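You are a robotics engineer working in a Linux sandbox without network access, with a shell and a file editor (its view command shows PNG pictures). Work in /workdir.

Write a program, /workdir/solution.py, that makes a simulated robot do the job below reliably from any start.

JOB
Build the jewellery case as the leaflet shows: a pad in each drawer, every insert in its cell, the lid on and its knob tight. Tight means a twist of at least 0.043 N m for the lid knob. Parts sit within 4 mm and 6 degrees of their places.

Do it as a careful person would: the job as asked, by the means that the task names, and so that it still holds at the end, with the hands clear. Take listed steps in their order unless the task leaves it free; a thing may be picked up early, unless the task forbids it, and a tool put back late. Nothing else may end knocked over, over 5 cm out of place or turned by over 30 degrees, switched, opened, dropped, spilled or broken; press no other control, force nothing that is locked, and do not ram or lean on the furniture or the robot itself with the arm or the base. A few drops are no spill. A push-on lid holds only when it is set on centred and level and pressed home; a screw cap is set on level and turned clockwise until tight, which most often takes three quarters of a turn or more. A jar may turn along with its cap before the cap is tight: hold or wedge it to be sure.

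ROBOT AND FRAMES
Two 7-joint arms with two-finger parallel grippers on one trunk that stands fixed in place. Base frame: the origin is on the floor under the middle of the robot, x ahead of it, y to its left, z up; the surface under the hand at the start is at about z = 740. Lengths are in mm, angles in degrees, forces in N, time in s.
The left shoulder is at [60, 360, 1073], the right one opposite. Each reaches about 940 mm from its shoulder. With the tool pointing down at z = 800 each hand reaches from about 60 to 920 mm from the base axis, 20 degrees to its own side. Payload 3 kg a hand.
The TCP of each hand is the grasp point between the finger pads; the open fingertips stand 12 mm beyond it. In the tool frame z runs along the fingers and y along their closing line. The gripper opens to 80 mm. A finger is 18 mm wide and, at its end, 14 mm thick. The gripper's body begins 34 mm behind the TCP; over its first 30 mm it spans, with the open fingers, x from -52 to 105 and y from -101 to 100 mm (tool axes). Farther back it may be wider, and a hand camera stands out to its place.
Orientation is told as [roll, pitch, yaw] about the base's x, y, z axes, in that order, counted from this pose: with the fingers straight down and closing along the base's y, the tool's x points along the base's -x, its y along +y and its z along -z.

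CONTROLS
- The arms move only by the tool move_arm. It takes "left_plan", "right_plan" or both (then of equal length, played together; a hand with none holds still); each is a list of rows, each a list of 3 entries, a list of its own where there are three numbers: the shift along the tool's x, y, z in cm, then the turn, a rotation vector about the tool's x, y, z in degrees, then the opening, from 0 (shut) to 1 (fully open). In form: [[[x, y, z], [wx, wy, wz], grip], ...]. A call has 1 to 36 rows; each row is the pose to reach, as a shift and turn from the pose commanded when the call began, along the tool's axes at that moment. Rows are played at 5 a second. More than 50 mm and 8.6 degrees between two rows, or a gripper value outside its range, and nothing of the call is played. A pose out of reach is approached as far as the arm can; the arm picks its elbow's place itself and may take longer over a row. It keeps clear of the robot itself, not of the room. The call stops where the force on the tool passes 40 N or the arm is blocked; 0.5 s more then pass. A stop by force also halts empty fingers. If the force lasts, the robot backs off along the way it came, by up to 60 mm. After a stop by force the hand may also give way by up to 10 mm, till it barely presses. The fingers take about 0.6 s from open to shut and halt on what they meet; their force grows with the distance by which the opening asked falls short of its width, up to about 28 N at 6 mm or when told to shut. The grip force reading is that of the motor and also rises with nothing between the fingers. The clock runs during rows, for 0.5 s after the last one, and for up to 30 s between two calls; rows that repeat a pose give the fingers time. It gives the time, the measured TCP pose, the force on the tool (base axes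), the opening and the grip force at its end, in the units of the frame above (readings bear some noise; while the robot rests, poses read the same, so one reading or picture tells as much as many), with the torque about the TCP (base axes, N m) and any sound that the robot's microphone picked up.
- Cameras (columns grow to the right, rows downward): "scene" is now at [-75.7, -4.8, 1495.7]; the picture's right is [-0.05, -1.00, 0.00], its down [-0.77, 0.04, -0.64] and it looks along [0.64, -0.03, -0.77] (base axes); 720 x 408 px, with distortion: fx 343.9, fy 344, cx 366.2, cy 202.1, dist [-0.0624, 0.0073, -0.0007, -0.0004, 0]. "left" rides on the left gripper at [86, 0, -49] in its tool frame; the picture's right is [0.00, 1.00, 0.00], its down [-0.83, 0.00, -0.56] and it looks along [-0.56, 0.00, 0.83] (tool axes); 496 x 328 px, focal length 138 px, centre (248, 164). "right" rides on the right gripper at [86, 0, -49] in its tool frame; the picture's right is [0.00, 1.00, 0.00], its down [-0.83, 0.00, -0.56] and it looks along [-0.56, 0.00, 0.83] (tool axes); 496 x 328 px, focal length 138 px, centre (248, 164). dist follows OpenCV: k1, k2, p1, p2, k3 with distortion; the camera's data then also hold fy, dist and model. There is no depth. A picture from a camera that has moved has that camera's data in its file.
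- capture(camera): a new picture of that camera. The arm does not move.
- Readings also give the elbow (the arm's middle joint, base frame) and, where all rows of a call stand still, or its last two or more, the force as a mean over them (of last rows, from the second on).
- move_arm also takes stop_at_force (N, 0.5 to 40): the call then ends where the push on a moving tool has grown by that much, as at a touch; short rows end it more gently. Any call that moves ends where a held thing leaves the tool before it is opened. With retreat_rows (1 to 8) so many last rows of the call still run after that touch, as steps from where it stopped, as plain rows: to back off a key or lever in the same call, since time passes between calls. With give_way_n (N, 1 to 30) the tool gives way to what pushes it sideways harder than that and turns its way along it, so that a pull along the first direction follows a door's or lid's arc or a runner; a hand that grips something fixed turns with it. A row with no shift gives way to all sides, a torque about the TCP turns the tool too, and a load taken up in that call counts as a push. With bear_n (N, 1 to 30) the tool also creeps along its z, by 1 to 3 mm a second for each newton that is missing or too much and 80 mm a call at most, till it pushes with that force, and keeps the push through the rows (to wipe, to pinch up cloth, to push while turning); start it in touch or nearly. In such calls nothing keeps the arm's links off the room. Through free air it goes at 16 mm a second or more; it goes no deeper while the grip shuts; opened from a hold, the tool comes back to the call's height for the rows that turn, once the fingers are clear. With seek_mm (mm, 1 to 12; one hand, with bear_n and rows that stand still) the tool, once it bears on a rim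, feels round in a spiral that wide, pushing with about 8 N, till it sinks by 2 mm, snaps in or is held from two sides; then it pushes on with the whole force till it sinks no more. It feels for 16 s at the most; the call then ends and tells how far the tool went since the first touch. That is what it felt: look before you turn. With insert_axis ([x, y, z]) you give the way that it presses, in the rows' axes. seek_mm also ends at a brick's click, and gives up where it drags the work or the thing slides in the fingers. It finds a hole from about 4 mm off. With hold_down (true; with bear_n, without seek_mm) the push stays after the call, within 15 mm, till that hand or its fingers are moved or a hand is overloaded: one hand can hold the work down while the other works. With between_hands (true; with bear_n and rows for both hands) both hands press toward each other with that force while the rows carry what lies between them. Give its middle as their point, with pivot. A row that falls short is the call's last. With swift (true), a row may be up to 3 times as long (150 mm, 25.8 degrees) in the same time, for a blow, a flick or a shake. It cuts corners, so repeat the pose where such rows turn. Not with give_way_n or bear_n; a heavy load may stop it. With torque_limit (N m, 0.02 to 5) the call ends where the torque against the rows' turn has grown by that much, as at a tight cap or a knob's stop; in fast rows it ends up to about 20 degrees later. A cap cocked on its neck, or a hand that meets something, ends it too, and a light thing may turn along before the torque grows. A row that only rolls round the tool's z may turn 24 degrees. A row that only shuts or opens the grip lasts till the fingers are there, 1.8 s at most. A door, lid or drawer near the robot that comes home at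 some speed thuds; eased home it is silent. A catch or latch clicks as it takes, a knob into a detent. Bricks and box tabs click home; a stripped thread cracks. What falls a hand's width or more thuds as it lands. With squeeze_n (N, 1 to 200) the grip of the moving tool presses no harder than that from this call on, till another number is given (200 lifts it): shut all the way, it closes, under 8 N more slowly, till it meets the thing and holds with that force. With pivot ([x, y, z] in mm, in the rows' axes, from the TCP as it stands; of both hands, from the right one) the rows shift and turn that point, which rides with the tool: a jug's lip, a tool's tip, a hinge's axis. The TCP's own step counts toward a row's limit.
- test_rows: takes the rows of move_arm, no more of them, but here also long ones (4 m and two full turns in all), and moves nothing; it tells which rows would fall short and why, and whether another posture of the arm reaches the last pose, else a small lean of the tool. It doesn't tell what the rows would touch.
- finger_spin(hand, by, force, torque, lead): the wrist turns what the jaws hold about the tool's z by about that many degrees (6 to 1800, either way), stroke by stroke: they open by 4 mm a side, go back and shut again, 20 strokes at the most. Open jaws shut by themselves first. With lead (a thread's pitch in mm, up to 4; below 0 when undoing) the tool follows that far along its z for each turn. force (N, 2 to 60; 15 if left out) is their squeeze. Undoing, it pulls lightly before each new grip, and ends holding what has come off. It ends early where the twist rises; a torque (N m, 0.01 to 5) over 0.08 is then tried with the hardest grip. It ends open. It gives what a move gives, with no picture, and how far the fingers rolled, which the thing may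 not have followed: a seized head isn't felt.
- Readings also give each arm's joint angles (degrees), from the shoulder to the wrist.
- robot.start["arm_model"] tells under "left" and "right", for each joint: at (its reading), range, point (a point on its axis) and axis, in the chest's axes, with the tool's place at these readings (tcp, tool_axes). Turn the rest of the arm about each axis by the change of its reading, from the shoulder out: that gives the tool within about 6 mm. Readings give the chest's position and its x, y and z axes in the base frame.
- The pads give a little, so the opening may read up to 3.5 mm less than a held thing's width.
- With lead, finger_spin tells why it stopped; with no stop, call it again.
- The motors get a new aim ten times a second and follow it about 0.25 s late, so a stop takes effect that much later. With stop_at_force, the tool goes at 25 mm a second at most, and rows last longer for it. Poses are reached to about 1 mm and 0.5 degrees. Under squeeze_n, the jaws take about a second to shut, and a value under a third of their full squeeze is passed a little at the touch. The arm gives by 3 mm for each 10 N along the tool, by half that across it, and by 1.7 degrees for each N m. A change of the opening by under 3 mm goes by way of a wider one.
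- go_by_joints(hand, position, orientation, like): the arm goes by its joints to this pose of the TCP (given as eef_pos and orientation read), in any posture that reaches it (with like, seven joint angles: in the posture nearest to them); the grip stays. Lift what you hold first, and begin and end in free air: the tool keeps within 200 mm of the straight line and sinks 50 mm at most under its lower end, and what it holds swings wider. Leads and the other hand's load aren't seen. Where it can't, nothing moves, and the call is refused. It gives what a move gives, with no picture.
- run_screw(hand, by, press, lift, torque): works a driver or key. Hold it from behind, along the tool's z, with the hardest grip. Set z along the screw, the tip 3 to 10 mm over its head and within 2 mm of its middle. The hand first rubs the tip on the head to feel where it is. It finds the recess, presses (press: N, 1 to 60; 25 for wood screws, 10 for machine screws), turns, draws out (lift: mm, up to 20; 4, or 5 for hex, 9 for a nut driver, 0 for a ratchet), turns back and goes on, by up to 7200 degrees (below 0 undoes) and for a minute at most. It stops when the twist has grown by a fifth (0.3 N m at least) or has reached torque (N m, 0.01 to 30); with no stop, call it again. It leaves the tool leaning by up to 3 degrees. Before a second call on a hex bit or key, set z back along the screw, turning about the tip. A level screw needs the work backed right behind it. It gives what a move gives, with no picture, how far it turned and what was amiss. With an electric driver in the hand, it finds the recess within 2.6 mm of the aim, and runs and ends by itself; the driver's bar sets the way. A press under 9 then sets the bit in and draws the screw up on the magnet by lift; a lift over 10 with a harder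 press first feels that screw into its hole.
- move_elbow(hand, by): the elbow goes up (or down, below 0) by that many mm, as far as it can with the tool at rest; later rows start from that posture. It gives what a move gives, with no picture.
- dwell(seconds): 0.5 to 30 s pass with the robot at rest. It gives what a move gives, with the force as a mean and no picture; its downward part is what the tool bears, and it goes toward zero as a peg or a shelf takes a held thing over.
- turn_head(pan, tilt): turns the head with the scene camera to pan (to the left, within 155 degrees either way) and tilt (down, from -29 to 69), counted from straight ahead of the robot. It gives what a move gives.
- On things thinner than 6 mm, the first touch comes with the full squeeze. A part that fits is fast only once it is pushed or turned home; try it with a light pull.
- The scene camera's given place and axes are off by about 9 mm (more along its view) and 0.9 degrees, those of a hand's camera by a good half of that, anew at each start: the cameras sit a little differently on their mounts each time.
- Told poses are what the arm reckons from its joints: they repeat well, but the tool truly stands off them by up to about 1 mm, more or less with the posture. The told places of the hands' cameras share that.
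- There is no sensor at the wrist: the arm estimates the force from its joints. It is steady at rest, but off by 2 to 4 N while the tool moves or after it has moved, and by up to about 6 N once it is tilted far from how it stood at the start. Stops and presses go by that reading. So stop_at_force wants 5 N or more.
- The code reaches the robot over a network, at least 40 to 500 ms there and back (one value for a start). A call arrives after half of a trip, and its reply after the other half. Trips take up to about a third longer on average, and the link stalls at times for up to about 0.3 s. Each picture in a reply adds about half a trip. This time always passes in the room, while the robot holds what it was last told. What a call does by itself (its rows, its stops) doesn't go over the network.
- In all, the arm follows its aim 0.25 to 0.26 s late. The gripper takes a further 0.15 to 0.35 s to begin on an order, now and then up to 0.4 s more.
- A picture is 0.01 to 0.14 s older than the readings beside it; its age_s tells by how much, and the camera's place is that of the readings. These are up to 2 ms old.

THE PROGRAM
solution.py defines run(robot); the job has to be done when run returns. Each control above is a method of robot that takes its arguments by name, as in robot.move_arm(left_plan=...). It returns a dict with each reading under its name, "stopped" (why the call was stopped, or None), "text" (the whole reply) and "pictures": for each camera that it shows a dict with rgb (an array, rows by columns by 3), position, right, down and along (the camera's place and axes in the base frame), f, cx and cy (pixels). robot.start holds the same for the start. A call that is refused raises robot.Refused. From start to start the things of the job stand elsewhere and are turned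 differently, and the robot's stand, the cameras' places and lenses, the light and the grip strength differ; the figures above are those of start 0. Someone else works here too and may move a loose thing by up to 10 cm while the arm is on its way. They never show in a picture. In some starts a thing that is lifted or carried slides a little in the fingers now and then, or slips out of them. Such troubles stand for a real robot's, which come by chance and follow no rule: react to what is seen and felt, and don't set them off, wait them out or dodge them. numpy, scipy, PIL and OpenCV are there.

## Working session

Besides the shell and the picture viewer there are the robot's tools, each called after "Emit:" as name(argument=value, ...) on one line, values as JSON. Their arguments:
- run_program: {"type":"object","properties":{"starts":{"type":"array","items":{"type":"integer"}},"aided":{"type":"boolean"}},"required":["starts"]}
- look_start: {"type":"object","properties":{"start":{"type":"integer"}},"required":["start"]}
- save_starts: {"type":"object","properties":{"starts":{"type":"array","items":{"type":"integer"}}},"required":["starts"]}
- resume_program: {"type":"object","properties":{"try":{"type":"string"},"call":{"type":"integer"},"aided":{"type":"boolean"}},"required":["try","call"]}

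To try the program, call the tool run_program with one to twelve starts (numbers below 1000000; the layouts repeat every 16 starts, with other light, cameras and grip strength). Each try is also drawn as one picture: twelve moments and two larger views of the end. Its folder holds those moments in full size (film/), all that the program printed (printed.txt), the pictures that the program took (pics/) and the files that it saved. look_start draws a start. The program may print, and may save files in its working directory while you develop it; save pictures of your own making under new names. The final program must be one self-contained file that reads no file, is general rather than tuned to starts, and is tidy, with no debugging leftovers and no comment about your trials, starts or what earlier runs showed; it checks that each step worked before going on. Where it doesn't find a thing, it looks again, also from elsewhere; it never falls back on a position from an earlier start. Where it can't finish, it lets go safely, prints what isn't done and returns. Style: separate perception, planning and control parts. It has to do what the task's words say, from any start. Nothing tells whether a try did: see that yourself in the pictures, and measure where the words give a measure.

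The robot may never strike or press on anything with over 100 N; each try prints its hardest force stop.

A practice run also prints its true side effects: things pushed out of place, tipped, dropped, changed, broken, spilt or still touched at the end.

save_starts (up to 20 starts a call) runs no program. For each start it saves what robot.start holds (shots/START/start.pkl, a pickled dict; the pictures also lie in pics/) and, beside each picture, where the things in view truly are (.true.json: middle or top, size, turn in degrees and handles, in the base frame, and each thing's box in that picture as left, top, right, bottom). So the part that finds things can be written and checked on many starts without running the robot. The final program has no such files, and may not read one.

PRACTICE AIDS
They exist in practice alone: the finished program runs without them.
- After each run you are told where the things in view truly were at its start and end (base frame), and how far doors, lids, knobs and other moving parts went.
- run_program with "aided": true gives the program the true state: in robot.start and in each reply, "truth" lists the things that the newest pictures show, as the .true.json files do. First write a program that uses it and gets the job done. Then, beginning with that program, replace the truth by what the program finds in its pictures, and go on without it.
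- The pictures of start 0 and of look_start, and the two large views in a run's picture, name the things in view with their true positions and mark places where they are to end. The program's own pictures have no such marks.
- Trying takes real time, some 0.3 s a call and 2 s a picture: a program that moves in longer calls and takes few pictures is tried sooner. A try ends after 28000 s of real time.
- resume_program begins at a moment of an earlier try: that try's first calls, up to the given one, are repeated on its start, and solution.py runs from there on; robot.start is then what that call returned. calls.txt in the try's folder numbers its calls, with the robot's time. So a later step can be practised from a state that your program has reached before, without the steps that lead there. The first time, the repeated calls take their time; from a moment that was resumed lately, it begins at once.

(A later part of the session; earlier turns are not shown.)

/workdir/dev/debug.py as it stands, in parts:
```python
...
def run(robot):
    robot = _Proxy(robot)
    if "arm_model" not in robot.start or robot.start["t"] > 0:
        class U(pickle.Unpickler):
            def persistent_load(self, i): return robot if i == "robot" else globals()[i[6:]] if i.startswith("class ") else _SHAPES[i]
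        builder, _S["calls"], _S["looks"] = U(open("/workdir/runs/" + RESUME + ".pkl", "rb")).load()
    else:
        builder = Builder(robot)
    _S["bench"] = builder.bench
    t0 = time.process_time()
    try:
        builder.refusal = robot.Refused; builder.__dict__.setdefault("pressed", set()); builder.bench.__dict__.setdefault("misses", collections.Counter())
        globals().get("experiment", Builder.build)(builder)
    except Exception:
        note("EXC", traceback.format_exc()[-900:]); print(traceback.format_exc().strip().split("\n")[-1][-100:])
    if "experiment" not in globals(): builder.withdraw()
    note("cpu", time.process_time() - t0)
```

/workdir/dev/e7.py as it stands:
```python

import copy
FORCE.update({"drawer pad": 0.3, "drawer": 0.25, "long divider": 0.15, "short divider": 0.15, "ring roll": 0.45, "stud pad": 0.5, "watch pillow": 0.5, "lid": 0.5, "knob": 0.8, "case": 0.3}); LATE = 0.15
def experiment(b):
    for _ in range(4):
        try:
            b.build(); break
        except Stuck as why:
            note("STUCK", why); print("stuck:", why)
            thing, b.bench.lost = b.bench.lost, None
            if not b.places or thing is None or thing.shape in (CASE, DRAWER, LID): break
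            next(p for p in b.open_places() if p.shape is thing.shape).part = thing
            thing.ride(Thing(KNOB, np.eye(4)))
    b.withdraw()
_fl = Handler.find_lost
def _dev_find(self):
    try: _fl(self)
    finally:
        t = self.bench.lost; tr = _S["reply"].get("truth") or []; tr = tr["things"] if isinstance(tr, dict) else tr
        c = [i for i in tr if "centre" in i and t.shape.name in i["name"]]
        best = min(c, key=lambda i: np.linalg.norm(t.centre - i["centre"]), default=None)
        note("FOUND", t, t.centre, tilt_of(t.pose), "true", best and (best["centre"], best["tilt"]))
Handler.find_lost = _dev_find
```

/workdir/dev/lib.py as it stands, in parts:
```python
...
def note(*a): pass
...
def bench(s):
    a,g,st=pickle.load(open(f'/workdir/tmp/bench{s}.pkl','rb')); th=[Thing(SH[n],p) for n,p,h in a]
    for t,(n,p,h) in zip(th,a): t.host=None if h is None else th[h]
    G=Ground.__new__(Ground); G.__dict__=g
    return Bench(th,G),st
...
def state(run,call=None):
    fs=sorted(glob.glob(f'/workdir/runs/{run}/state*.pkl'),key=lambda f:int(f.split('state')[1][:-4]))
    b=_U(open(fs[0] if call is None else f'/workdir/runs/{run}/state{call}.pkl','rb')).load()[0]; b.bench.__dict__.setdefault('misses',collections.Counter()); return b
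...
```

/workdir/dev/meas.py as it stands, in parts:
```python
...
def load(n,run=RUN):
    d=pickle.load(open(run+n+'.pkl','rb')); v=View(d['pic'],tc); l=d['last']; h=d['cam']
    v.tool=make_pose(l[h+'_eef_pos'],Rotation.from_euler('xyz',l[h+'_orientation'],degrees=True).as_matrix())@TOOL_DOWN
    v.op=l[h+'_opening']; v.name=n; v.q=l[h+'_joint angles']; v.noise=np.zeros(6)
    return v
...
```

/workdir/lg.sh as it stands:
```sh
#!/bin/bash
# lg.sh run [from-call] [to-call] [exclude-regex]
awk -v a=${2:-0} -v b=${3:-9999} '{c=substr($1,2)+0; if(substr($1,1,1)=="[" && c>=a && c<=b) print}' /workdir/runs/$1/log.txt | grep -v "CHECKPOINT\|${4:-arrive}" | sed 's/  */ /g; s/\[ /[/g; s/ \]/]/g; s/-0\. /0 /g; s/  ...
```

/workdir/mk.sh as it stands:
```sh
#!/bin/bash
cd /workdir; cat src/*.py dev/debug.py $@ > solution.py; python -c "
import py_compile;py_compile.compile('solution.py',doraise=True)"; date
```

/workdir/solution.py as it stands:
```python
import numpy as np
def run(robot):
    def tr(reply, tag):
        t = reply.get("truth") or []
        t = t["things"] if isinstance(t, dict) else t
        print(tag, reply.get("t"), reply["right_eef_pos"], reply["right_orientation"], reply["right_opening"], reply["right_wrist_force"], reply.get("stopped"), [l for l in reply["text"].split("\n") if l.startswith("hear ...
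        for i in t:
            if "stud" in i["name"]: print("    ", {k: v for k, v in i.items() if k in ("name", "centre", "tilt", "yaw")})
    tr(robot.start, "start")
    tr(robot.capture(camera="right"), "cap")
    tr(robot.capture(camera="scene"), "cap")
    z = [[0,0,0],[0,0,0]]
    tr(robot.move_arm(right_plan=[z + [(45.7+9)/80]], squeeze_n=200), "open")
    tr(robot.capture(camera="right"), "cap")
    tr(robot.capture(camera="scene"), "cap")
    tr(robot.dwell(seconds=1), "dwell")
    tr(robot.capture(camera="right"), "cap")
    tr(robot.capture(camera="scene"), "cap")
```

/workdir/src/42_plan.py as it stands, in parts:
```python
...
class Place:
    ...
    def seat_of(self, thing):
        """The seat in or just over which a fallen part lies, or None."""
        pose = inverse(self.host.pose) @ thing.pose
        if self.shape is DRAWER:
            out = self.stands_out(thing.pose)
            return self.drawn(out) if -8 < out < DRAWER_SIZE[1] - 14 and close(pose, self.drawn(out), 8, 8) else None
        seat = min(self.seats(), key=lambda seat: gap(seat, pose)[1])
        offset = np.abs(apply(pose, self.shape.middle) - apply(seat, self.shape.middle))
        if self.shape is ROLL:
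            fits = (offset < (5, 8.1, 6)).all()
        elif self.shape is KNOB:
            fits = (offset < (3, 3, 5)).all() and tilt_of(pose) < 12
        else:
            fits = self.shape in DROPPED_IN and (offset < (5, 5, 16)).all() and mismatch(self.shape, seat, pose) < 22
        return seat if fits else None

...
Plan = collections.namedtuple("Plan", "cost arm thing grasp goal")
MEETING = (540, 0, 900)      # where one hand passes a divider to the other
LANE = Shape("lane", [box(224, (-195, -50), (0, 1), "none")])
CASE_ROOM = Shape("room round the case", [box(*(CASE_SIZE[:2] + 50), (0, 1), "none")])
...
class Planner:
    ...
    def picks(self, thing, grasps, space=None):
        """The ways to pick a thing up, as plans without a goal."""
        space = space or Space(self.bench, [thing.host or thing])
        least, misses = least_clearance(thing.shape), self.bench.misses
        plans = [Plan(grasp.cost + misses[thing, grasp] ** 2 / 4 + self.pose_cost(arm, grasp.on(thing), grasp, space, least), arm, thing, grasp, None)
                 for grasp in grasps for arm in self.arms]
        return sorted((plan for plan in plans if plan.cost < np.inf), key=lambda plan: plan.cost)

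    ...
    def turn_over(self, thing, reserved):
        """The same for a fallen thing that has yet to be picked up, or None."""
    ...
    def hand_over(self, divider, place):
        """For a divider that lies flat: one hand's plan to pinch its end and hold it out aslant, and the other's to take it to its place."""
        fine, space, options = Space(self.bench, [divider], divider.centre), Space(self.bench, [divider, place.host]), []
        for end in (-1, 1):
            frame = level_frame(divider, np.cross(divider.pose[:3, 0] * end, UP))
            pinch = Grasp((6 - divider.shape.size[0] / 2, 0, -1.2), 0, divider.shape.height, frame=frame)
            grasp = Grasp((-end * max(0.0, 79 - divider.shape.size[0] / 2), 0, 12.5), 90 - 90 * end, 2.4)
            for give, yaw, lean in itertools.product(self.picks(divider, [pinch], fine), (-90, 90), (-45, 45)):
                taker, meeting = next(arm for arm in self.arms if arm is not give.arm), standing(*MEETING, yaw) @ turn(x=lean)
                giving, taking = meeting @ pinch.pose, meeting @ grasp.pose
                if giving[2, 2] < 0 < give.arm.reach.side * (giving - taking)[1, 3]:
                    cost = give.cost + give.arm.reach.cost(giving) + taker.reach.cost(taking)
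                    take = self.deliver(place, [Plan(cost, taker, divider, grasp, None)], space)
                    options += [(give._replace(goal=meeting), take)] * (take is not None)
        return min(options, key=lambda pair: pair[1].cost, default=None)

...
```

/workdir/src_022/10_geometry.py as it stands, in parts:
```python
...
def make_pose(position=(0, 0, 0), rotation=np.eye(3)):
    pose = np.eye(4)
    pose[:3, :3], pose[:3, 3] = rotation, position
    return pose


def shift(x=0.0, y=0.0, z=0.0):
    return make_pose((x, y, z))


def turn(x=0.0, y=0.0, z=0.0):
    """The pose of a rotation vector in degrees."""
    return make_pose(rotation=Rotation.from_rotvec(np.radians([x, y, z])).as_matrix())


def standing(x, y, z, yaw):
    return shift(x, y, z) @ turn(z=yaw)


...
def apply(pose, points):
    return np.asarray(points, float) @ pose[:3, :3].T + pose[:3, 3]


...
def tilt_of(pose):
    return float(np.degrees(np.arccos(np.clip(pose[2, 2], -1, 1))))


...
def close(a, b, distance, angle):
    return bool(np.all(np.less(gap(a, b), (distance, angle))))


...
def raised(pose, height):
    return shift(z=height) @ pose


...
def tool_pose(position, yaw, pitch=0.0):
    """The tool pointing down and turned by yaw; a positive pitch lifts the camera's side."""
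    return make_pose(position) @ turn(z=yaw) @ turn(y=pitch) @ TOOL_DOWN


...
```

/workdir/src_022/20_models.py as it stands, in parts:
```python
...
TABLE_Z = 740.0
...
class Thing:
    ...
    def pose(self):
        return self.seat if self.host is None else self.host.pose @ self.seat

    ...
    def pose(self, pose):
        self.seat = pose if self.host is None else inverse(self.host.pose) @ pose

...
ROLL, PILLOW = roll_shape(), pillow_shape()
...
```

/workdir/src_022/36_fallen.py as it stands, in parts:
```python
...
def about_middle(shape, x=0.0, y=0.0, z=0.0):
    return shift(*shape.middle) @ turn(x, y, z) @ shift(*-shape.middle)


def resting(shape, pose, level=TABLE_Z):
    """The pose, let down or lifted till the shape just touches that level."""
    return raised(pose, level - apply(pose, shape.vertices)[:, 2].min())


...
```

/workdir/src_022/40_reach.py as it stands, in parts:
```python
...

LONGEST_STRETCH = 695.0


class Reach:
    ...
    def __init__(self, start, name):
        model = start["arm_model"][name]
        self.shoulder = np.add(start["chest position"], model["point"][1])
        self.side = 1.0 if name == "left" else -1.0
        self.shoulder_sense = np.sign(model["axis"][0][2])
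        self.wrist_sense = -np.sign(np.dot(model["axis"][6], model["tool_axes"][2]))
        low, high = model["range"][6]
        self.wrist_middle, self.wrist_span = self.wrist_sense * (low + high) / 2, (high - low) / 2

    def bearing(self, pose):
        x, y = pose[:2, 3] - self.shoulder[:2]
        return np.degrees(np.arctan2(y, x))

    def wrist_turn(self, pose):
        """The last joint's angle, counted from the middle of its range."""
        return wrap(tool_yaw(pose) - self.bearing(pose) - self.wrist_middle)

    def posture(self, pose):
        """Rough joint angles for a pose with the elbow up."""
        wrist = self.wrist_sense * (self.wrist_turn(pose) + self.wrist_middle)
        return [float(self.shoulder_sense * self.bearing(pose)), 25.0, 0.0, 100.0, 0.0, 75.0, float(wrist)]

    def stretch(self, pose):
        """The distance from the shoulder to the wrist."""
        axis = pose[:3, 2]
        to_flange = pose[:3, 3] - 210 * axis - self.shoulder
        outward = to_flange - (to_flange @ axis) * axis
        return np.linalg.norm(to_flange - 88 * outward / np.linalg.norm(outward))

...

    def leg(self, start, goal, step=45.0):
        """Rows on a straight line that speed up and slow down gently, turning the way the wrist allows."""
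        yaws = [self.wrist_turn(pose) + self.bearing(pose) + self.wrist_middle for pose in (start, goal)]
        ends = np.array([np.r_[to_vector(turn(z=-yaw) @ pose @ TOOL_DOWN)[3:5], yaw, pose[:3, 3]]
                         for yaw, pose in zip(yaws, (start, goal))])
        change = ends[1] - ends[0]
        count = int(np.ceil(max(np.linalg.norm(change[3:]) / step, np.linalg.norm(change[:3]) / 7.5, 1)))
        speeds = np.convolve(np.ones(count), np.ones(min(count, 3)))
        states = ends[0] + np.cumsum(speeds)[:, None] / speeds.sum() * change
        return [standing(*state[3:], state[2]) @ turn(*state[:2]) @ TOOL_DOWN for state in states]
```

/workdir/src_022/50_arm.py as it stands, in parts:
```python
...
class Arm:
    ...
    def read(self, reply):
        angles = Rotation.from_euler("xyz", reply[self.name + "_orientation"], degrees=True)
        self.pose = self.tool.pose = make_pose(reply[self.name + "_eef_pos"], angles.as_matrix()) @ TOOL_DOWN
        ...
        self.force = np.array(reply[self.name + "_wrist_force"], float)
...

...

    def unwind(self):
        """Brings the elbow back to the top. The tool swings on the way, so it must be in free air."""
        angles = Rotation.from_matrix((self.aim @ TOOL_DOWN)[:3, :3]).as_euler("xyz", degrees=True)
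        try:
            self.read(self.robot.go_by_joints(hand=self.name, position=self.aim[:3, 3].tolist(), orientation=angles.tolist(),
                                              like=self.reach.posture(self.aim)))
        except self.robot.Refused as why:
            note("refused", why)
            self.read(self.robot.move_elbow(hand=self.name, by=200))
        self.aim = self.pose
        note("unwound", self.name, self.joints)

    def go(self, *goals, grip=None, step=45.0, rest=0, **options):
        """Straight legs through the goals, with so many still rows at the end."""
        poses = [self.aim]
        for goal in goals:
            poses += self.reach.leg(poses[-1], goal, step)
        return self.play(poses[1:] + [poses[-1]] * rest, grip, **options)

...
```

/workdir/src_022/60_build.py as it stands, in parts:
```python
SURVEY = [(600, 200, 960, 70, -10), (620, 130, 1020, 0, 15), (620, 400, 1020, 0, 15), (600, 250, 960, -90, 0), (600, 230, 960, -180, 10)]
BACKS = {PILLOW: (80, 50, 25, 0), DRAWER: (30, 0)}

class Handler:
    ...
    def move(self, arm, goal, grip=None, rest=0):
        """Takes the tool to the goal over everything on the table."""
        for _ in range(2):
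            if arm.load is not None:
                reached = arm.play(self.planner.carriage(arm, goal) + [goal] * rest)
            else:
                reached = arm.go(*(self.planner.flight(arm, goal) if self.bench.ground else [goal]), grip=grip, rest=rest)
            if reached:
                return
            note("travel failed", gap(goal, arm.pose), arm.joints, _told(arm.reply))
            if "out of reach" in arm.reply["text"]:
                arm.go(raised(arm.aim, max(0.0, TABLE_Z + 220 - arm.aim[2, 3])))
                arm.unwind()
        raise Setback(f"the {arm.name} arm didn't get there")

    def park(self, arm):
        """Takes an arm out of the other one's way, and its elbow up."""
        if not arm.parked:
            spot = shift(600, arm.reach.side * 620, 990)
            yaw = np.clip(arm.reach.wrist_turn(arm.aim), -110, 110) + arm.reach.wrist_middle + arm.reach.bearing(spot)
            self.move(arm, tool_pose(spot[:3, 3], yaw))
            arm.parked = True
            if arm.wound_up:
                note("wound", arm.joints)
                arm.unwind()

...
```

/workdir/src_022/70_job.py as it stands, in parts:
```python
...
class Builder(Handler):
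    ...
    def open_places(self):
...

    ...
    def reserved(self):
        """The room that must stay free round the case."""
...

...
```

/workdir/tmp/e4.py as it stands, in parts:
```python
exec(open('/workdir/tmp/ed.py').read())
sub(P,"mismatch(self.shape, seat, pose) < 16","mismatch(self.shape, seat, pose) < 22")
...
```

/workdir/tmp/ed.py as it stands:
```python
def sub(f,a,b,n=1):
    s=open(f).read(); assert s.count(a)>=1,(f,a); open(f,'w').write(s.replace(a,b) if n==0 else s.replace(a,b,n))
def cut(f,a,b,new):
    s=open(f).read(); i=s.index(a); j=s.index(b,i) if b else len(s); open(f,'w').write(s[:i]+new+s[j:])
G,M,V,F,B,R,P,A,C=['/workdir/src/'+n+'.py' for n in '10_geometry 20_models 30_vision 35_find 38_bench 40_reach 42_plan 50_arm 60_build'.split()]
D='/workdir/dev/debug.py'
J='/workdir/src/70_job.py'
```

```bash
cd /workdir && W=210 ./lg.sh 022_start53 406 431 "xxx"; W=210 ./lg.sh 022_start53 524 560 "JOINTS\|arrive"; grep -h "JOINTS" runs/02[12]_*/log.txt | sed 's/.*(//; s/)//' | python -c "
import sys,numpy as np
a=np.array([[int(v) for v in l.split(',')] for l in sys.stdin]); print(len(a), np.percentile(a[:,5],[0,0.1,0.5,1,5,50]), np.percentile(np.abs(a[:,4]),[50,95,99,99.9,100]), np.percentile(a[:,3],[50,95,99,99.9,100]))"; python - <<'EOF'
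import pickle
s=pickle.load(open('/workdir/shots/0/start.pkl','rb'))
import pprint; pprint.pprint(s['arm_model']['left'],width=200)
EOF
```

```text
407 JOINTS right (20,54,20,73,-19,55,-35)
409 JOINTS right (34,51,0,75,0,53,68)
409 fallen 178.98 0.98 ([672.71 57.96 741.2],90.00)
409 FOUND short divider [672.71 57.96 741.2] 90.00 true ((672.00,58.00,741.00),90)
412 arrive [0.75 1.32 1.64]
413 arrive [0.45 0.29 0.01]
414 feel [0. 0 -14.4] [-0.3 -0.1 -9.9] [0.1 1.1 1.8] True
415 grip short divider 27.40 28.00 9.10
421 JOINTS left (76,24,-20,125,98,-29,-137)
421 measure short divider 0.69 [0.8 -0.09 -0.01 -0.02 0.02 0.18] v101
422 arrive [0.46 0.04 0.59]
423 arrive [0.14 0.26 0.32]
424 feel [15.45 -0.32 -15.84] [15.6 0.1 -16.1] [0.8 1.4 0.8] False
425 grip short divider 1.50 2.40 33.90
429 travel failed (22.42,22.30) (36.80,36.40,8.60,97.70,146.80,-32.50,-208.30) (left hand out of reach, approached as far as the arm can: row 7 (row 7: joint 6, 7 at its end (1 is at the shoulder); short by 3.0
430 refused it found no way there; nothing moved
431 unwound left (36.40,35.20,9.10,98.40,146.70,-32.70,-208.10)
524 unwound left (7.90,34.20,17.20,110.70,162.20,-33.10,-203.80)
524 SETBACK the left arm didn't get there
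526 feel [0 0 -25.3] [1. -0.1 -22.3] [0.6 -0.2 0.8] True
528 fill a short divider (0.00,left,[528.77 464.72 745.])
529 travel failed (239.77,72.67) (12.70,37.50,14.20,110.00,163.60,-33.10,-173.30) (left hand out of reach, approached as far as the arm can: row 1 (row 1: joint 5, 6 at its end (1 is at the shoulder); short by 
531 unwound left (-15.70,20.00,32.10,145.60,-34.70,17.70,16.60)
533 standing case 0.91 [0.63 -1.29 0 0 0 0.03] v102
535 measure rack 0.98 [-0.11 0.15 0 0 0 0.03] v103
535 measure short divider 0.00 [0 0.11 0 -0.01 0 0.07] v103
537 feel [0.91 0.79 -23.8] [1. 0.7 -23.9] [1.3 0.5 -1.8] False
538 grip short divider 1.50 2.40 33.90
541 TRUE short divider tool-axes [-0.68 0.2 0.3] yaw -0.40 tilt 0
541 measure short divider 1.00 [0.02 0 2.39 0 -0.75 -0.] v104
541 measure case 0.86 [0.46 0.08 0.01 0 0 0.06] v104
545 feel [0 0 -39.95] [0. -0.4 -38.8] [0.9 1.4 1.] False
545 short -1.75
547 fill a short divider (1.00,right,[505. 170. 740.])
550 standing case 0.96 [-1.28 0.97 0 0 0 -0.08] v105
552 standing short divider 1.00 [0 -0.35 0 0 0 -0.6] v106
554 feel [-0.54 -1.02 -22.1] [-0.8 -1.3 -22.1] [0.7 1. 1.7] False
555 grip short divider 1.50 2.40 33.70
557 TRUE short divider tool-axes [-1.17 -0.05 0.43] yaw -0.10 tilt 0
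557 measure short divider 0.96 [0 0 0.45 0 -1.06 -0.] v107
557 measure case 0.85 [0.16 0.41 0 0 0 0.01] v107
4269 [-29.   8.  14.  17.  23.  43.] [14.    52.    70.    81.464 98.   ] [117.    153.    162.    170.732 173.   ]
{'at': [31.95, -15.85, 8.74, 132.76, 2.73, 62.96, 39.12],
 'axis': [[0.0, 0.0, -1.0], [0.5292, 0.8485, 0.0], [0.2318, -0.1445, -0.962], [0.647, 0.7613, 0.0415], [-0.6907, 0.5622, 0.4549], [0.6309, 0.7759, -0.001], [0.0008, 0.0006, 1.0]],
 'point': [[60.0, 360.0, 0.0], [60.0, 360.0, 0.0], [-13.2, 405.7, 304.0], [46.7, 353.5, 326.3], [338.6, 111.0, 225.0], [338.6, 111.0, 225.0], [406.7, 55.4, 117.9]],
 'range': [[-164.0, 164.0], [-99.0, 99.0], [-164.0, 164.0], [6.0, 174.0], [-164.0, 164.0], [-33.0, 179.0], [-209.0, 119.0]],
 'slides': [False, False, False, False, False, False, False],
 'tcp': [406.7, 55.4, 17.9],
 'tool_axes': [[-1.0, -0.0001, 0.0008], [-0.0001, 1.0, -0.0006], [-0.0008, -0.0006, -1.0]]}
```

```bash
cd /workdir && for f in runs/0{19,20,21,22}_*/log.txt; do awk -v f=$f '/grip (short|long) divider [0-9.]+ 28/{on=1} on&&/JOINTS/{print f, $0; on=0}' $f; done; cat src/10_geometry.py | sed -n 1,100p
```

```text
runs/020_start18/log.txt [241 504] JOINTS right (28,9,13,133,-90,29,30)
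runs/020_start18/log.txt [323 679] JOINTS right (5,53,34,66,-2,105,-53)
runs/020_start18/log.txt [379 810] JOINTS right (1,55,40,65,-6,105,-50)
runs/022_start46/log.txt [369 805] JOINTS right (31,48,-9,64,24,109,-68)
runs/022_start48/log.txt [488 1129] JOINTS right (15,53,20,59,7,107,-55)
runs/022_start53/log.txt [421 874] JOINTS left (76,24,-20,125,98,-29,-137)
runs/022_start54/log.txt [347 673] JOINTS left (20,7,18,136,-93,28,32)
"""Builds the jewellery case of the leaflet with two arms and their hand cameras.

The file has five parts: geometry, the models of the parts, perception (finding and measuring
things in pictures), planning (grasps, free places, reach) and control (moves and the job's steps).
Lengths are in mm. A pose is a 4 x 4 matrix; a part's origin is the middle of its underside.
"""
import collections
import contextlib
import itertools

import cv2
import numpy as np
from scipy import ndimage
from scipy.spatial import ConvexHull
from scipy.spatial.distance import cdist
from scipy.spatial.transform import Rotation

# ======================================================================================== geometry

TOOL_DOWN = np.diag([-1.0, 1.0, -1.0, 1.0])
UP = np.array([0.0, 0.0, 1.0])


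def make_pose(position=(0, 0, 0), rotation=np.eye(3)):
    pose = np.eye(4)
    pose[:3, :3], pose[:3, 3] = rotation, position
    return pose


def shift(x=0.0, y=0.0, z=0.0):
    return make_pose((x, y, z))


def turn(x=0.0, y=0.0, z=0.0):
    """The pose of a rotation vector in degrees."""
    return make_pose(rotation=Rotation.from_rotvec(np.radians([x, y, z])).as_matrix())


def standing(x, y, z, yaw):
    return shift(x, y, z) @ turn(z=yaw)


def inverse(pose):
    return make_pose(-pose[:3, :3].T @ pose[:3, 3], pose[:3, :3].T)


def apply(pose, points):
    return np.asarray(points, float) @ pose[:3, :3].T + pose[:3, 3]


def to_vector(pose):
    """Shift (mm) and rotation vector (degrees) of a pose, as six numbers."""
    return np.r_[pose[:3, 3], np.degrees(Rotation.from_matrix(pose[:3, :3]).as_rotvec())]


def from_vector(vector):
    return shift(*vector[:3]) @ turn(*vector[3:])


def yaw_of(pose):
    return float(np.degrees(np.arctan2(pose[1, 0], pose[0, 0])))


def tilt_of(pose):
    return float(np.degrees(np.arccos(np.clip(pose[2, 2], -1, 1))))


def wrap(angle, period=360.0):
    return (angle + period / 2) % period - period / 2


def gap(a, b):
    """Distance (mm) and angle (degrees) between two poses."""
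    step = to_vector(inverse(a) @ b)
    return float(np.linalg.norm(step[:3])), float(np.linalg.norm(step[3:]))


def close(a, b, distance, angle):
    return bool(np.all(np.less(gap(a, b), (distance, angle))))


def between(a, b, share):
    return a @ from_vector(to_vector(inverse(a) @ b) * share)


def raised(pose, height):
    return shift(z=height) @ pose


class Solid:
    """A convex body of one colour."""

    def __init__(self, vertices, colour):
        self.vertices, self.colour = np.asarray(vertices, float), colour
        self.planes = np.unique(ConvexHull(self.vertices).equations.round(6), axis=0)

    def depths(self, origin, rays):
        """How far along each ray the body begins; infinite where the ray misses it."""
        rate = rays @ self.planes[:, :3].T
        rate[np.abs(rate) < 1e-12] = 1e-12
```

```bash
cd /workdir && python - <<'EOF'
exec(open('/workdir/tmp/ed.py').read())
sub(R, """LONGEST_STRETCH = 695.0
""", """UPPER_ARM, FOREARM, LONGEST_STRETCH = 327.0, 393.0, 695.0
""")
sub(R, """        self.wrist_middle, self.wrist_span = self.wrist_sense * (low + high) / 2, (high - low) / 2
""", """        self.wrist_middle, self.wrist_span = self.wrist_sense * (low + high) / 2, (high - low) / 2
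        self.missed = []      # goals that the arm didn't get to
""")
cut(R, "    def stretch(self, pose):", "    def leg(self", '''    def wrist(self, pose):
        """Where the wrist is, counted from the shoulder."""
        axis = pose[:3, 2]
        to_flange = pose[:3, 3] - 210 * axis - self.shoulder
        outward = to_flange - (to_flange @ axis) * axis
        return to_flange - 88 * outward / np.linalg.norm(outward)

    def cost(self, pose):
        """Grows as the pose nears the arm's limits, or those at which the wrist flips over; infinite beyond the limits."""
        outward, sideways, upward = (turn(z=-self.bearing(pose)) @ pose)[:3, 2]
        wrist_room = self.wrist_span - abs(self.wrist_turn(pose)) - 1.3 * abs(np.degrees(np.arcsin(sideways)))
        wrist = self.wrist(pose)
        stretch, from_other_shoulder = np.linalg.norm([wrist, wrist + (0, 2 * self.shoulder[1], 0)], axis=1)
        if not 225 < stretch < LONGEST_STRETCH or wrist_room < 14 or from_other_shoulder < 290:
            return np.inf
        at_wrist = np.arccos((FOREARM ** 2 + stretch ** 2 - UPPER_ARM ** 2) / (2 * FOREARM * stretch))
        forearm_slope = np.arcsin(wrist[2] / stretch) - at_wrist - np.radians(12)
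        bend = outward * np.sin(forearm_slope) - upward * np.cos(forearm_slope)
        cost = max(0.0, stretch - 620) / 60 + max(0.0, 35 - wrist_room) / 20 + 4 * max(0.0, abs(sideways) - 2 * bend - 0.1)
        return cost + 3 * sum(close(pose, goal, 70, 25) for goal in self.missed)

''')
sub(P, """MEETING = (540, 0, 900)      # where one hand passes a divider to the other
""", """MEETINGS = list(itertools.product((540, 590), (0, -150, 150), (900, 950)))      # where a hand may pass a divider to the other
""")
sub(P, """            for give, yaw, lean in itertools.product(self.picks(divider, [pinch], fine), (-90, 90), (-45, 45)):
                taker, meeting = next(arm for arm in self.arms if arm is not give.arm), standing(*MEETING, yaw) @ turn(x=lean)
""", """            for give, spot, yaw, lean in itertools.product(self.picks(divider, [pinch], fine), MEETINGS, (-90, 90), (-45, 45)):
                taker, meeting = next(arm for arm in self.arms if arm is not give.arm), standing(*spot, yaw) @ turn(x=lean)
""")
sub(P, """                    cost = give.cost + give.arm.reach.cost(giving) + taker.reach.cost(taking)
""", """                    cost = give.cost + give.arm.reach.cost(giving) + taker.reach.cost(taking) + (spot[2] - TABLE_Z) / 200
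""")
cut(A, "    def unwind(self):", "    def go(self", '''    def unwind(self, *goals):
        """Goes by the joints, with the elbow at the top, to the first of the goals that it can. The tool swings on the way."""
        for goal in goals:
            angles = Rotation.from_matrix((goal @ TOOL_DOWN)[:3, :3]).as_euler("xyz", degrees=True)
            with contextlib.suppress(self.robot.Refused):
                self.read(self.robot.go_by_joints(hand=self.name, position=goal[:3, 3].tolist(), orientation=angles.tolist(),
                                                  like=self.reach.posture(goal)))
                break
        else:
            note("refused")
            self.read(self.robot.move_elbow(hand=self.name, by=200))
        self.aim = self.pose
        note("unwound", self.name, self.joints)

''')
sub(C, """            if "out of reach" in arm.reply["text"]:
                arm.go(raised(arm.aim, max(0.0, TABLE_Z + 220 - arm.aim[2, 3])))
                arm.unwind()
        raise Setback""", """            if "out of reach" in arm.reply["text"]:
                arm.go(raised(arm.aim, max(0.0, TABLE_Z + 220 - arm.aim[2, 3])))
                arm.unwind(*(arm.reach.easy_pose(arm.aim, spot) for spot in ((600, 150, 990), (600, 360, 1050), PARKING)))
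        arm.reach.missed.append(goal)
        raise Setback""")
sub(C, """            spot = shift(600, arm.reach.side * 620, 990)
            yaw = np.clip(arm.reach.wrist_turn(arm.aim), -110, 110) + arm.reach.wrist_middle + arm.reach.bearing(spot)
            self.move(arm, tool_pose(spot[:3, 3], yaw))
""", """            self.move(arm, arm.reach.easy_pose(arm.aim, PARKING))
""")
sub(C, """                arm.unwind()

    def travel""", """                arm.unwind(arm.aim)

    def travel""")
sub(C, """BACKS = {PILLOW""", """PARKING = (600, 620, 990)
BACKS = {PILLOW""")
sub(R, """    def wrist(self, pose):""", '''    def easy_pose(self, start, spot):
        """The tool pointing down at a spot, mirrored to the arm's side, with the last joint as near as is easy to how it starts."""
        spot = make_pose(np.multiply(spot, (1, self.side, 1)))
        return tool_pose(spot[:3, 3], np.clip(self.wrist_turn(start), -110, 110) + self.wrist_middle + self.bearing(spot))

    def wrist(self, pose):''')
sub(P, "fits = (offset < (3, 3, 5)).all() and tilt_of(pose) < 12", "fits = (offset < (3, 3, 6)).all() and abs(pose[2, 2]) > 0.93")
sub(D, 'builder.bench.__dict__.setdefault("misses", collections.Counter())', 'builder.bench.__dict__.setdefault("misses", collections.Counter()); [a.reach.__dict__.setdefault("missed", []) for a in builder.arms]')
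EOF
grep -n "stretch(" src/*.py; cat src/20_models.py | sed -n 1,135p | grep -n -i "knob\|stud_top\|THREAD"; cat dev/lib.py | head -40
```

```text
60:LID_TOP, STUD_TOP, LID_SKIRT = 12.6, 21.5, 9.6
61:KNOB_HOME, THREAD_PITCH, THREAD_LENGTH = 13.0, 0.8, 3.1
92:               turned_body([(2.5, 13.0), (2.5, STUD_TOP - 2), (0.7, STUD_TOP)], "wood", 12)]
96:def knob_shape():
99:    return Shape("knob", solids, "wood", (0, 90, 180, 270))
125:CASE, DRAWER, LID, KNOB = case_shape(), drawer_shape(), lid_shape(), knob_shape()
import sys,time,glob,json,pickle,os
for f in sorted(glob.glob('/workdir/src/*.py')): exec(compile(open(f).read(),f,'exec'))
exec(open('/workdir/dev/vis.py').read())
def rd(r,n):
    return make_pose(r[n+'_eef_pos'],Rotation.from_euler('xyz',r[n+'_orientation'],degrees=True).as_matrix())@TOOL_DOWN
def survey(s,run='006'):
    d=pickle.load(open(glob.glob(f'/workdir/runs/{run}*_start{s}/survey.pkl')[0],'rb')); st=d['start']
    cams={n:Camera(st['pictures'][n],rd(st,n)) for n in('left','right')}
    vs=[]
    for v in sorted(d['views'],key=lambda v:abs(tool_yaw(v['pose']))+abs(v['pose'][1,3])/100):
        w=View(v['pic'],cams[v['arm']],v['pose'],v['op'],Bench()); w.raw=v; vs.append(w)
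    return vs,cams,st
def truth(s):
    return json.load(open(glob.glob(f'/workdir/shots/{s%16}/pics/*scene.true.json')[0]))['things']
SH={x.name:x for x in(CASE,LID,KNOB,FULL_RACK,DRAWER,PAD,ROLL,STUD_PAD,PILLOW,RACK,LONG_DIVIDER,SHORT_DIVIDER)}
def solved(s):
    vs,cams,st=survey(s); a,b=pickle.load(open(f'/workdir/tmp/found{s}.pkl','rb'))
    for n in cams: cams[n].mount=b[n]
    return vs,cams,st,[Thing(SH[n],p) for n,p in a]
def g8(a,lo=0,hi=1): return cv2.cvtColor((soft(a,lo,hi)*255).astype(np.uint8)[::-1,::-1].copy(),cv2.COLOR_GRAY2BGR)
def note(*a): pass
class FakeArm:
    def __init__(s,st,n): s.name=n; s.reach=Reach(st,n)
def bench(s):
    a,g,st=pickle.load(open(f'/workdir/tmp/bench{s}.pkl','rb')); th=[Thing(SH[n],p) for n,p,h in a]
    for t,(n,p,h) in zip(th,a): t.host=None if h is None else th[h]
    G=Ground.__new__(Ground); G.__dict__=g
    return Bench(th,G),st
def look(run,n,after=False):
    d=pickle.load(open(f'/workdir/runs/{run}/look{n:03d}.pkl','rb'))
    c=Camera.__new__(Camera); c.__dict__=d['cam']
    th=pickle.load(open(f'/workdir/runs/{run}/look{n:03d}.after','rb')) if after else d['things']
    th=[Thing(SH[a],p) for a,p in th]; tool=Thing(hand_shape(80),d['pose'])
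    for k,h in enumerate(d.get('hosts',())):
        if h is not None: th[k].ride(tool if h<0 else th[h])
    b=Bench(th,ground(run)); v=View(d['pic'],c,d['pose'],d['op'],b); v.raw=d; v.bench=b
    return v,th
def raw(v,sc=1): return cv2.resize(np.asarray(v.raw['pic']['rgb'])[:,:,2::-1].copy(),None,fx=sc,fy=sc,interpolation=cv2.INTER_CUBIC)
def survey2(run,n=10):
    "fresh (uncalibrated) survey views of a run"
```

```bash
cd /workdir && sed -n 40,61p dev/lib.py; cat > tmp/h1.py <<'EOF'
exec(open('/workdir/dev/lib.py').read())
np.set_printoptions(precision=2, suppress=True)
for run, call, pos in (("022_start53", 364, (672,58)), ("022_start46", 340, None), ("022_start48", 460, None), ("022_start54", 316, None)):
    b = state(run, call)
    for a in b.arms: a.reach.missed = []
    t = b.bench.lost
    rest = resting(t.shape, about_middle(t.shape, 90))
    for xy, yaw in (((672, 120), 30), ((450, 300), 100), ((600, -300), 0)):
        t.host = None; t.pose = standing(*xy, 0, yaw) @ rest
        place = next(p for p in b.open_places() if p.shape is t.shape)
        t0 = time.time(); r = b.planner.hand_over(t, place)
        if r is None: print(run, None); continue
        g, k = r
        print(run, t.shape.name, g.arm.name, g.goal[:3, 3], "cost", round(k.cost, 2), round(g.arm.reach.cost(g.goal @ g.grasp.pose), 2), round(k.arm.reach.cost(g.goal @ k.grasp.pose), 2), (g.goal @ k.grasp.pose)[:3, 2], round(time.time() - t0, 1))
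EOF
python tmp/h1.py
```

```text
    "fresh (uncalibrated) survey views of a run"
    cams={}; vs=[]
    for k in range(n):
        d=pickle.load(open(f'/workdir/runs/{run}/look{k:03d}.pkl','rb'))
        if d['arm'] not in cams:
            c=Camera.__new__(Camera); c.told_mount=c.mount=d['cam']['told_mount']; c.table_colour=None; cams[d['arm']]=c
        v=View(d['pic'],cams[d['arm']],d['pose'],d['op'],Bench()); v.raw=d; vs.append(v)
    return vs,cams

class _U(pickle.Unpickler):
    def persistent_load(self,i): return None if i=='robot' else globals()[i[6:]] if i.startswith('class ') else SH[i]
def state(run,call=None):
    fs=sorted(glob.glob(f'/workdir/runs/{run}/state*.pkl'),key=lambda f:int(f.split('state')[1][:-4]))
    b=_U(open(fs[0] if call is None else f'/workdir/runs/{run}/state{call}.pkl','rb')).load()[0]; b.bench.__dict__.setdefault('misses',collections.Counter()); return b
_G={}
def ground(run):
    if run not in _G:
        try: _G[run]=state(run).bench.ground
        except Exception: _G[run]=None
    return _G[run]
def _told(r): return ''
def checkpoint(b): pass
022_start53 short divider left [ 540. -150.  950.] cost 2.35 1.3 0.0 [-0.71  0.   -0.71] 0.0
022_start53 short divider left [ 540. -150.  950.] cost 2.35 1.3 0.0 [-0.71  0.   -0.71] 0.0
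022_start53 short divider right [ 540. -150.  950.] cost 2.26 0.0 1.2 [ 0.71  0.   -0.71] 0.0
022_start46 short divider left [ 540. -150.  950.] cost 2.35 1.3 0.0 [-0.71  0.   -0.71] 0.0
022_start46 short divider left [ 540. -150.  950.] cost 2.35 1.3 0.0 [-0.71  0.   -0.71] 0.0
022_start46 short divider right [540. 150. 950.] cost 3.34 1.29 0.0 [-0.71  0.   -0.71] 0.0
022_start48 long divider left [540. 150. 950.] cost 1.95 0.0 0.9 [ 0.71  0.   -0.71] 0.0
022_start48 long divider left [ 540. -150.  950.] cost 2.66 1.58 0.04 [-0.71  0.   -0.71] 0.0
022_start48 long divider right [540. 150. 950.] cost 2.66 1.58 0.04 [-0.71  0.   -0.71] 0.0
022_start54 short divider left [540. 150. 950.] cost 2.25 0.0 1.2 [ 0.71  0.   -0.71] 0.0
022_start54 short divider left [ 540. -150.  950.] cost 2.34 1.29 0.0 [-0.71  0.   -0.71] 0.0
022_start54 None
```

```bash
cd /workdir && python - <<'EOF'
exec(open('/workdir/tmp/ed.py').read())
sub(P, "MEETINGS, (-90, 90), (-45, 45)):", "MEETINGS, (-90, 90), (-55, -45, -35, 35, 45, 55)):")
EOF
python tmp/h1.py; cat > tmp/h2.py <<'EOF'
exec(open('/workdir/dev/lib.py').read())
np.set_printoptions(precision=2, suppress=True)
for run, call in (("022_start54", 636), ("022_start49", 687), ("022_start45", 579), ("022_start48", 750)):
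    b = state(run, call)
    for a in b.arms: a.reach.missed = []
    t = b.bench.lost
    for xy, tilt in (((342, -283), 70), ((500, -230), 90), ((500, -230), 180)):
        t.host = None; t.pose = resting(t.shape, standing(*xy, 0, 30) @ turn(x=tilt))
        t0 = time.time(); r = b.planner.turn_over(t, b.reserved())
        if r is None: print(run, None); continue
        p, rest = r
        print(run, t.shape.name, tilt, p.arm.name, apply(p.goal, t.shape.middle), apply(rest, t.shape.middle), round(tilt_of(p.goal)), round(tilt_of(rest)), "lean", round(180 - tilt_of(p.grasp.on(t))), round(180 - tilt_of(p.goal @ p.grasp.pose)), "reach", round(p.arm.reach.cost(p.grasp.on(t)), 2), round(time.time() - t0, 1))
EOF
python tmp/h2.py
```

```text
022_start53 short divider left [ 540. -150.  900.] cost 1.19 0.0 0.39 [-0.82  0.   -0.57] 0.0
022_start53 short divider left [ 540. -150.  900.] cost 1.19 0.0 0.39 [-0.82  0.   -0.57] 0.0
022_start53 short divider right [ 540. -150.  900.] cost 0.83 0.02 0.0 [ 0.57  0.   -0.82] 0.0
022_start46 short divider left [ 540. -150.  900.] cost 1.19 0.0 0.39 [-0.82  0.   -0.57] 0.0
022_start46 short divider left [ 540. -150.  900.] cost 1.19 0.0 0.39 [-0.82  0.   -0.57] 0.0
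022_start46 short divider right [540. 150. 900.] cost 2.19 0.0 0.39 [-0.82  0.   -0.57] 0.0
022_start48 long divider left [540. 150. 900.] cost 0.8 0.0 0.0 [ 0.57  0.   -0.82] 0.1
022_start48 long divider left [ 540. -150.  900.] cost 1.54 0.23 0.5 [-0.82  0.   -0.57] 0.0
022_start48 long divider right [540. 150. 900.] cost 1.54 0.23 0.5 [-0.82  0.   -0.57] 0.0
022_start54 short divider left [540. 150. 900.] cost 0.82 0.02 0.0 [ 0.57  0.   -0.82] 0.0
022_start54 short divider left [ 540. -150.  900.] cost 1.19 0.0 0.39 [-0.82  0.   -0.57] 0.0
022_start54 None
022_start54 knob 70 right [ 400.   -280.    751.45] [ 400.   -280.    751.45] 0 0 lean 25 45 reach 0.05 0.6
022_start54 knob 90 right [ 505.   -280.    752.63] [ 505.   -280.    751.45] 12 0 lean 25 53 reach 0.0 0.8
022_start54 knob 180 right [ 505.   -280.    754.03] [ 505.  -280.   751.6] 106 90 lean 25 49 reach 0.0 0.5
022_start49 knob 70 right [ 505.   -280.    751.45] [ 505.   -280.    751.45] 0 0 lean 25 45 reach 0.05 0.7
022_start49 knob 90 right [ 505.   -235.    752.63] [ 505.   -235.    751.45] 12 0 lean 25 53 reach 0.0 1.5
022_start49 knob 180 right [ 505.   -235.    753.52] [ 505.  -235.   751.6] 102 90 lean 50 28 reach 0.0 1.1
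022_start45 watch pillow 70 right [ 580.  -220.   752.9] [ 580.  -220.   752.9] 0 0 lean 25 45 reach 0.0 2.0
022_start45 watch pillow 90 right [ 595.   -235.    753.97] [ 595.  -235.   752.9] 4 0 lean 38 48 reach 0.0 3.6
022_start45 watch pillow 180 right [ 580.  -220.   752.9] [ 580.  -220.   752.9] 180 180 lean 0 0 reach 0.0 3.3
022_start48 stud pad 70 right [475.  125.  747.9] [475.  125.  747.9] 0 0 lean 25 45 reach 0.0 1.6
022_start48 stud pad 90 right [475. 125. 751.] [475.  125.  747.9] 8 0 lean 38 44 reach 0.0 1.6
022_start48 stud pad 180 right [460.   110.   763.73] [460.   110.   762.85] 98 90 lean 25 57 reach 0.0 0.8
```

```bash
cd /workdir && sed -i 's/^FORCE.update.*/FORCE.update({"drawer pad": 0.2, "drawer": 0.2, "long divider": 0.4, "short divider": 0.3, "ring roll": 0.4, "stud pad": 0.6, "watch pillow": 0.6, "lid": 0.5, "knob": 1.0, "case": 0.2}); LATE = 0.2/' dev/e7.py && ./mk.sh dev/force.py dev/e7.py
```

```text
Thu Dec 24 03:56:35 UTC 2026
```

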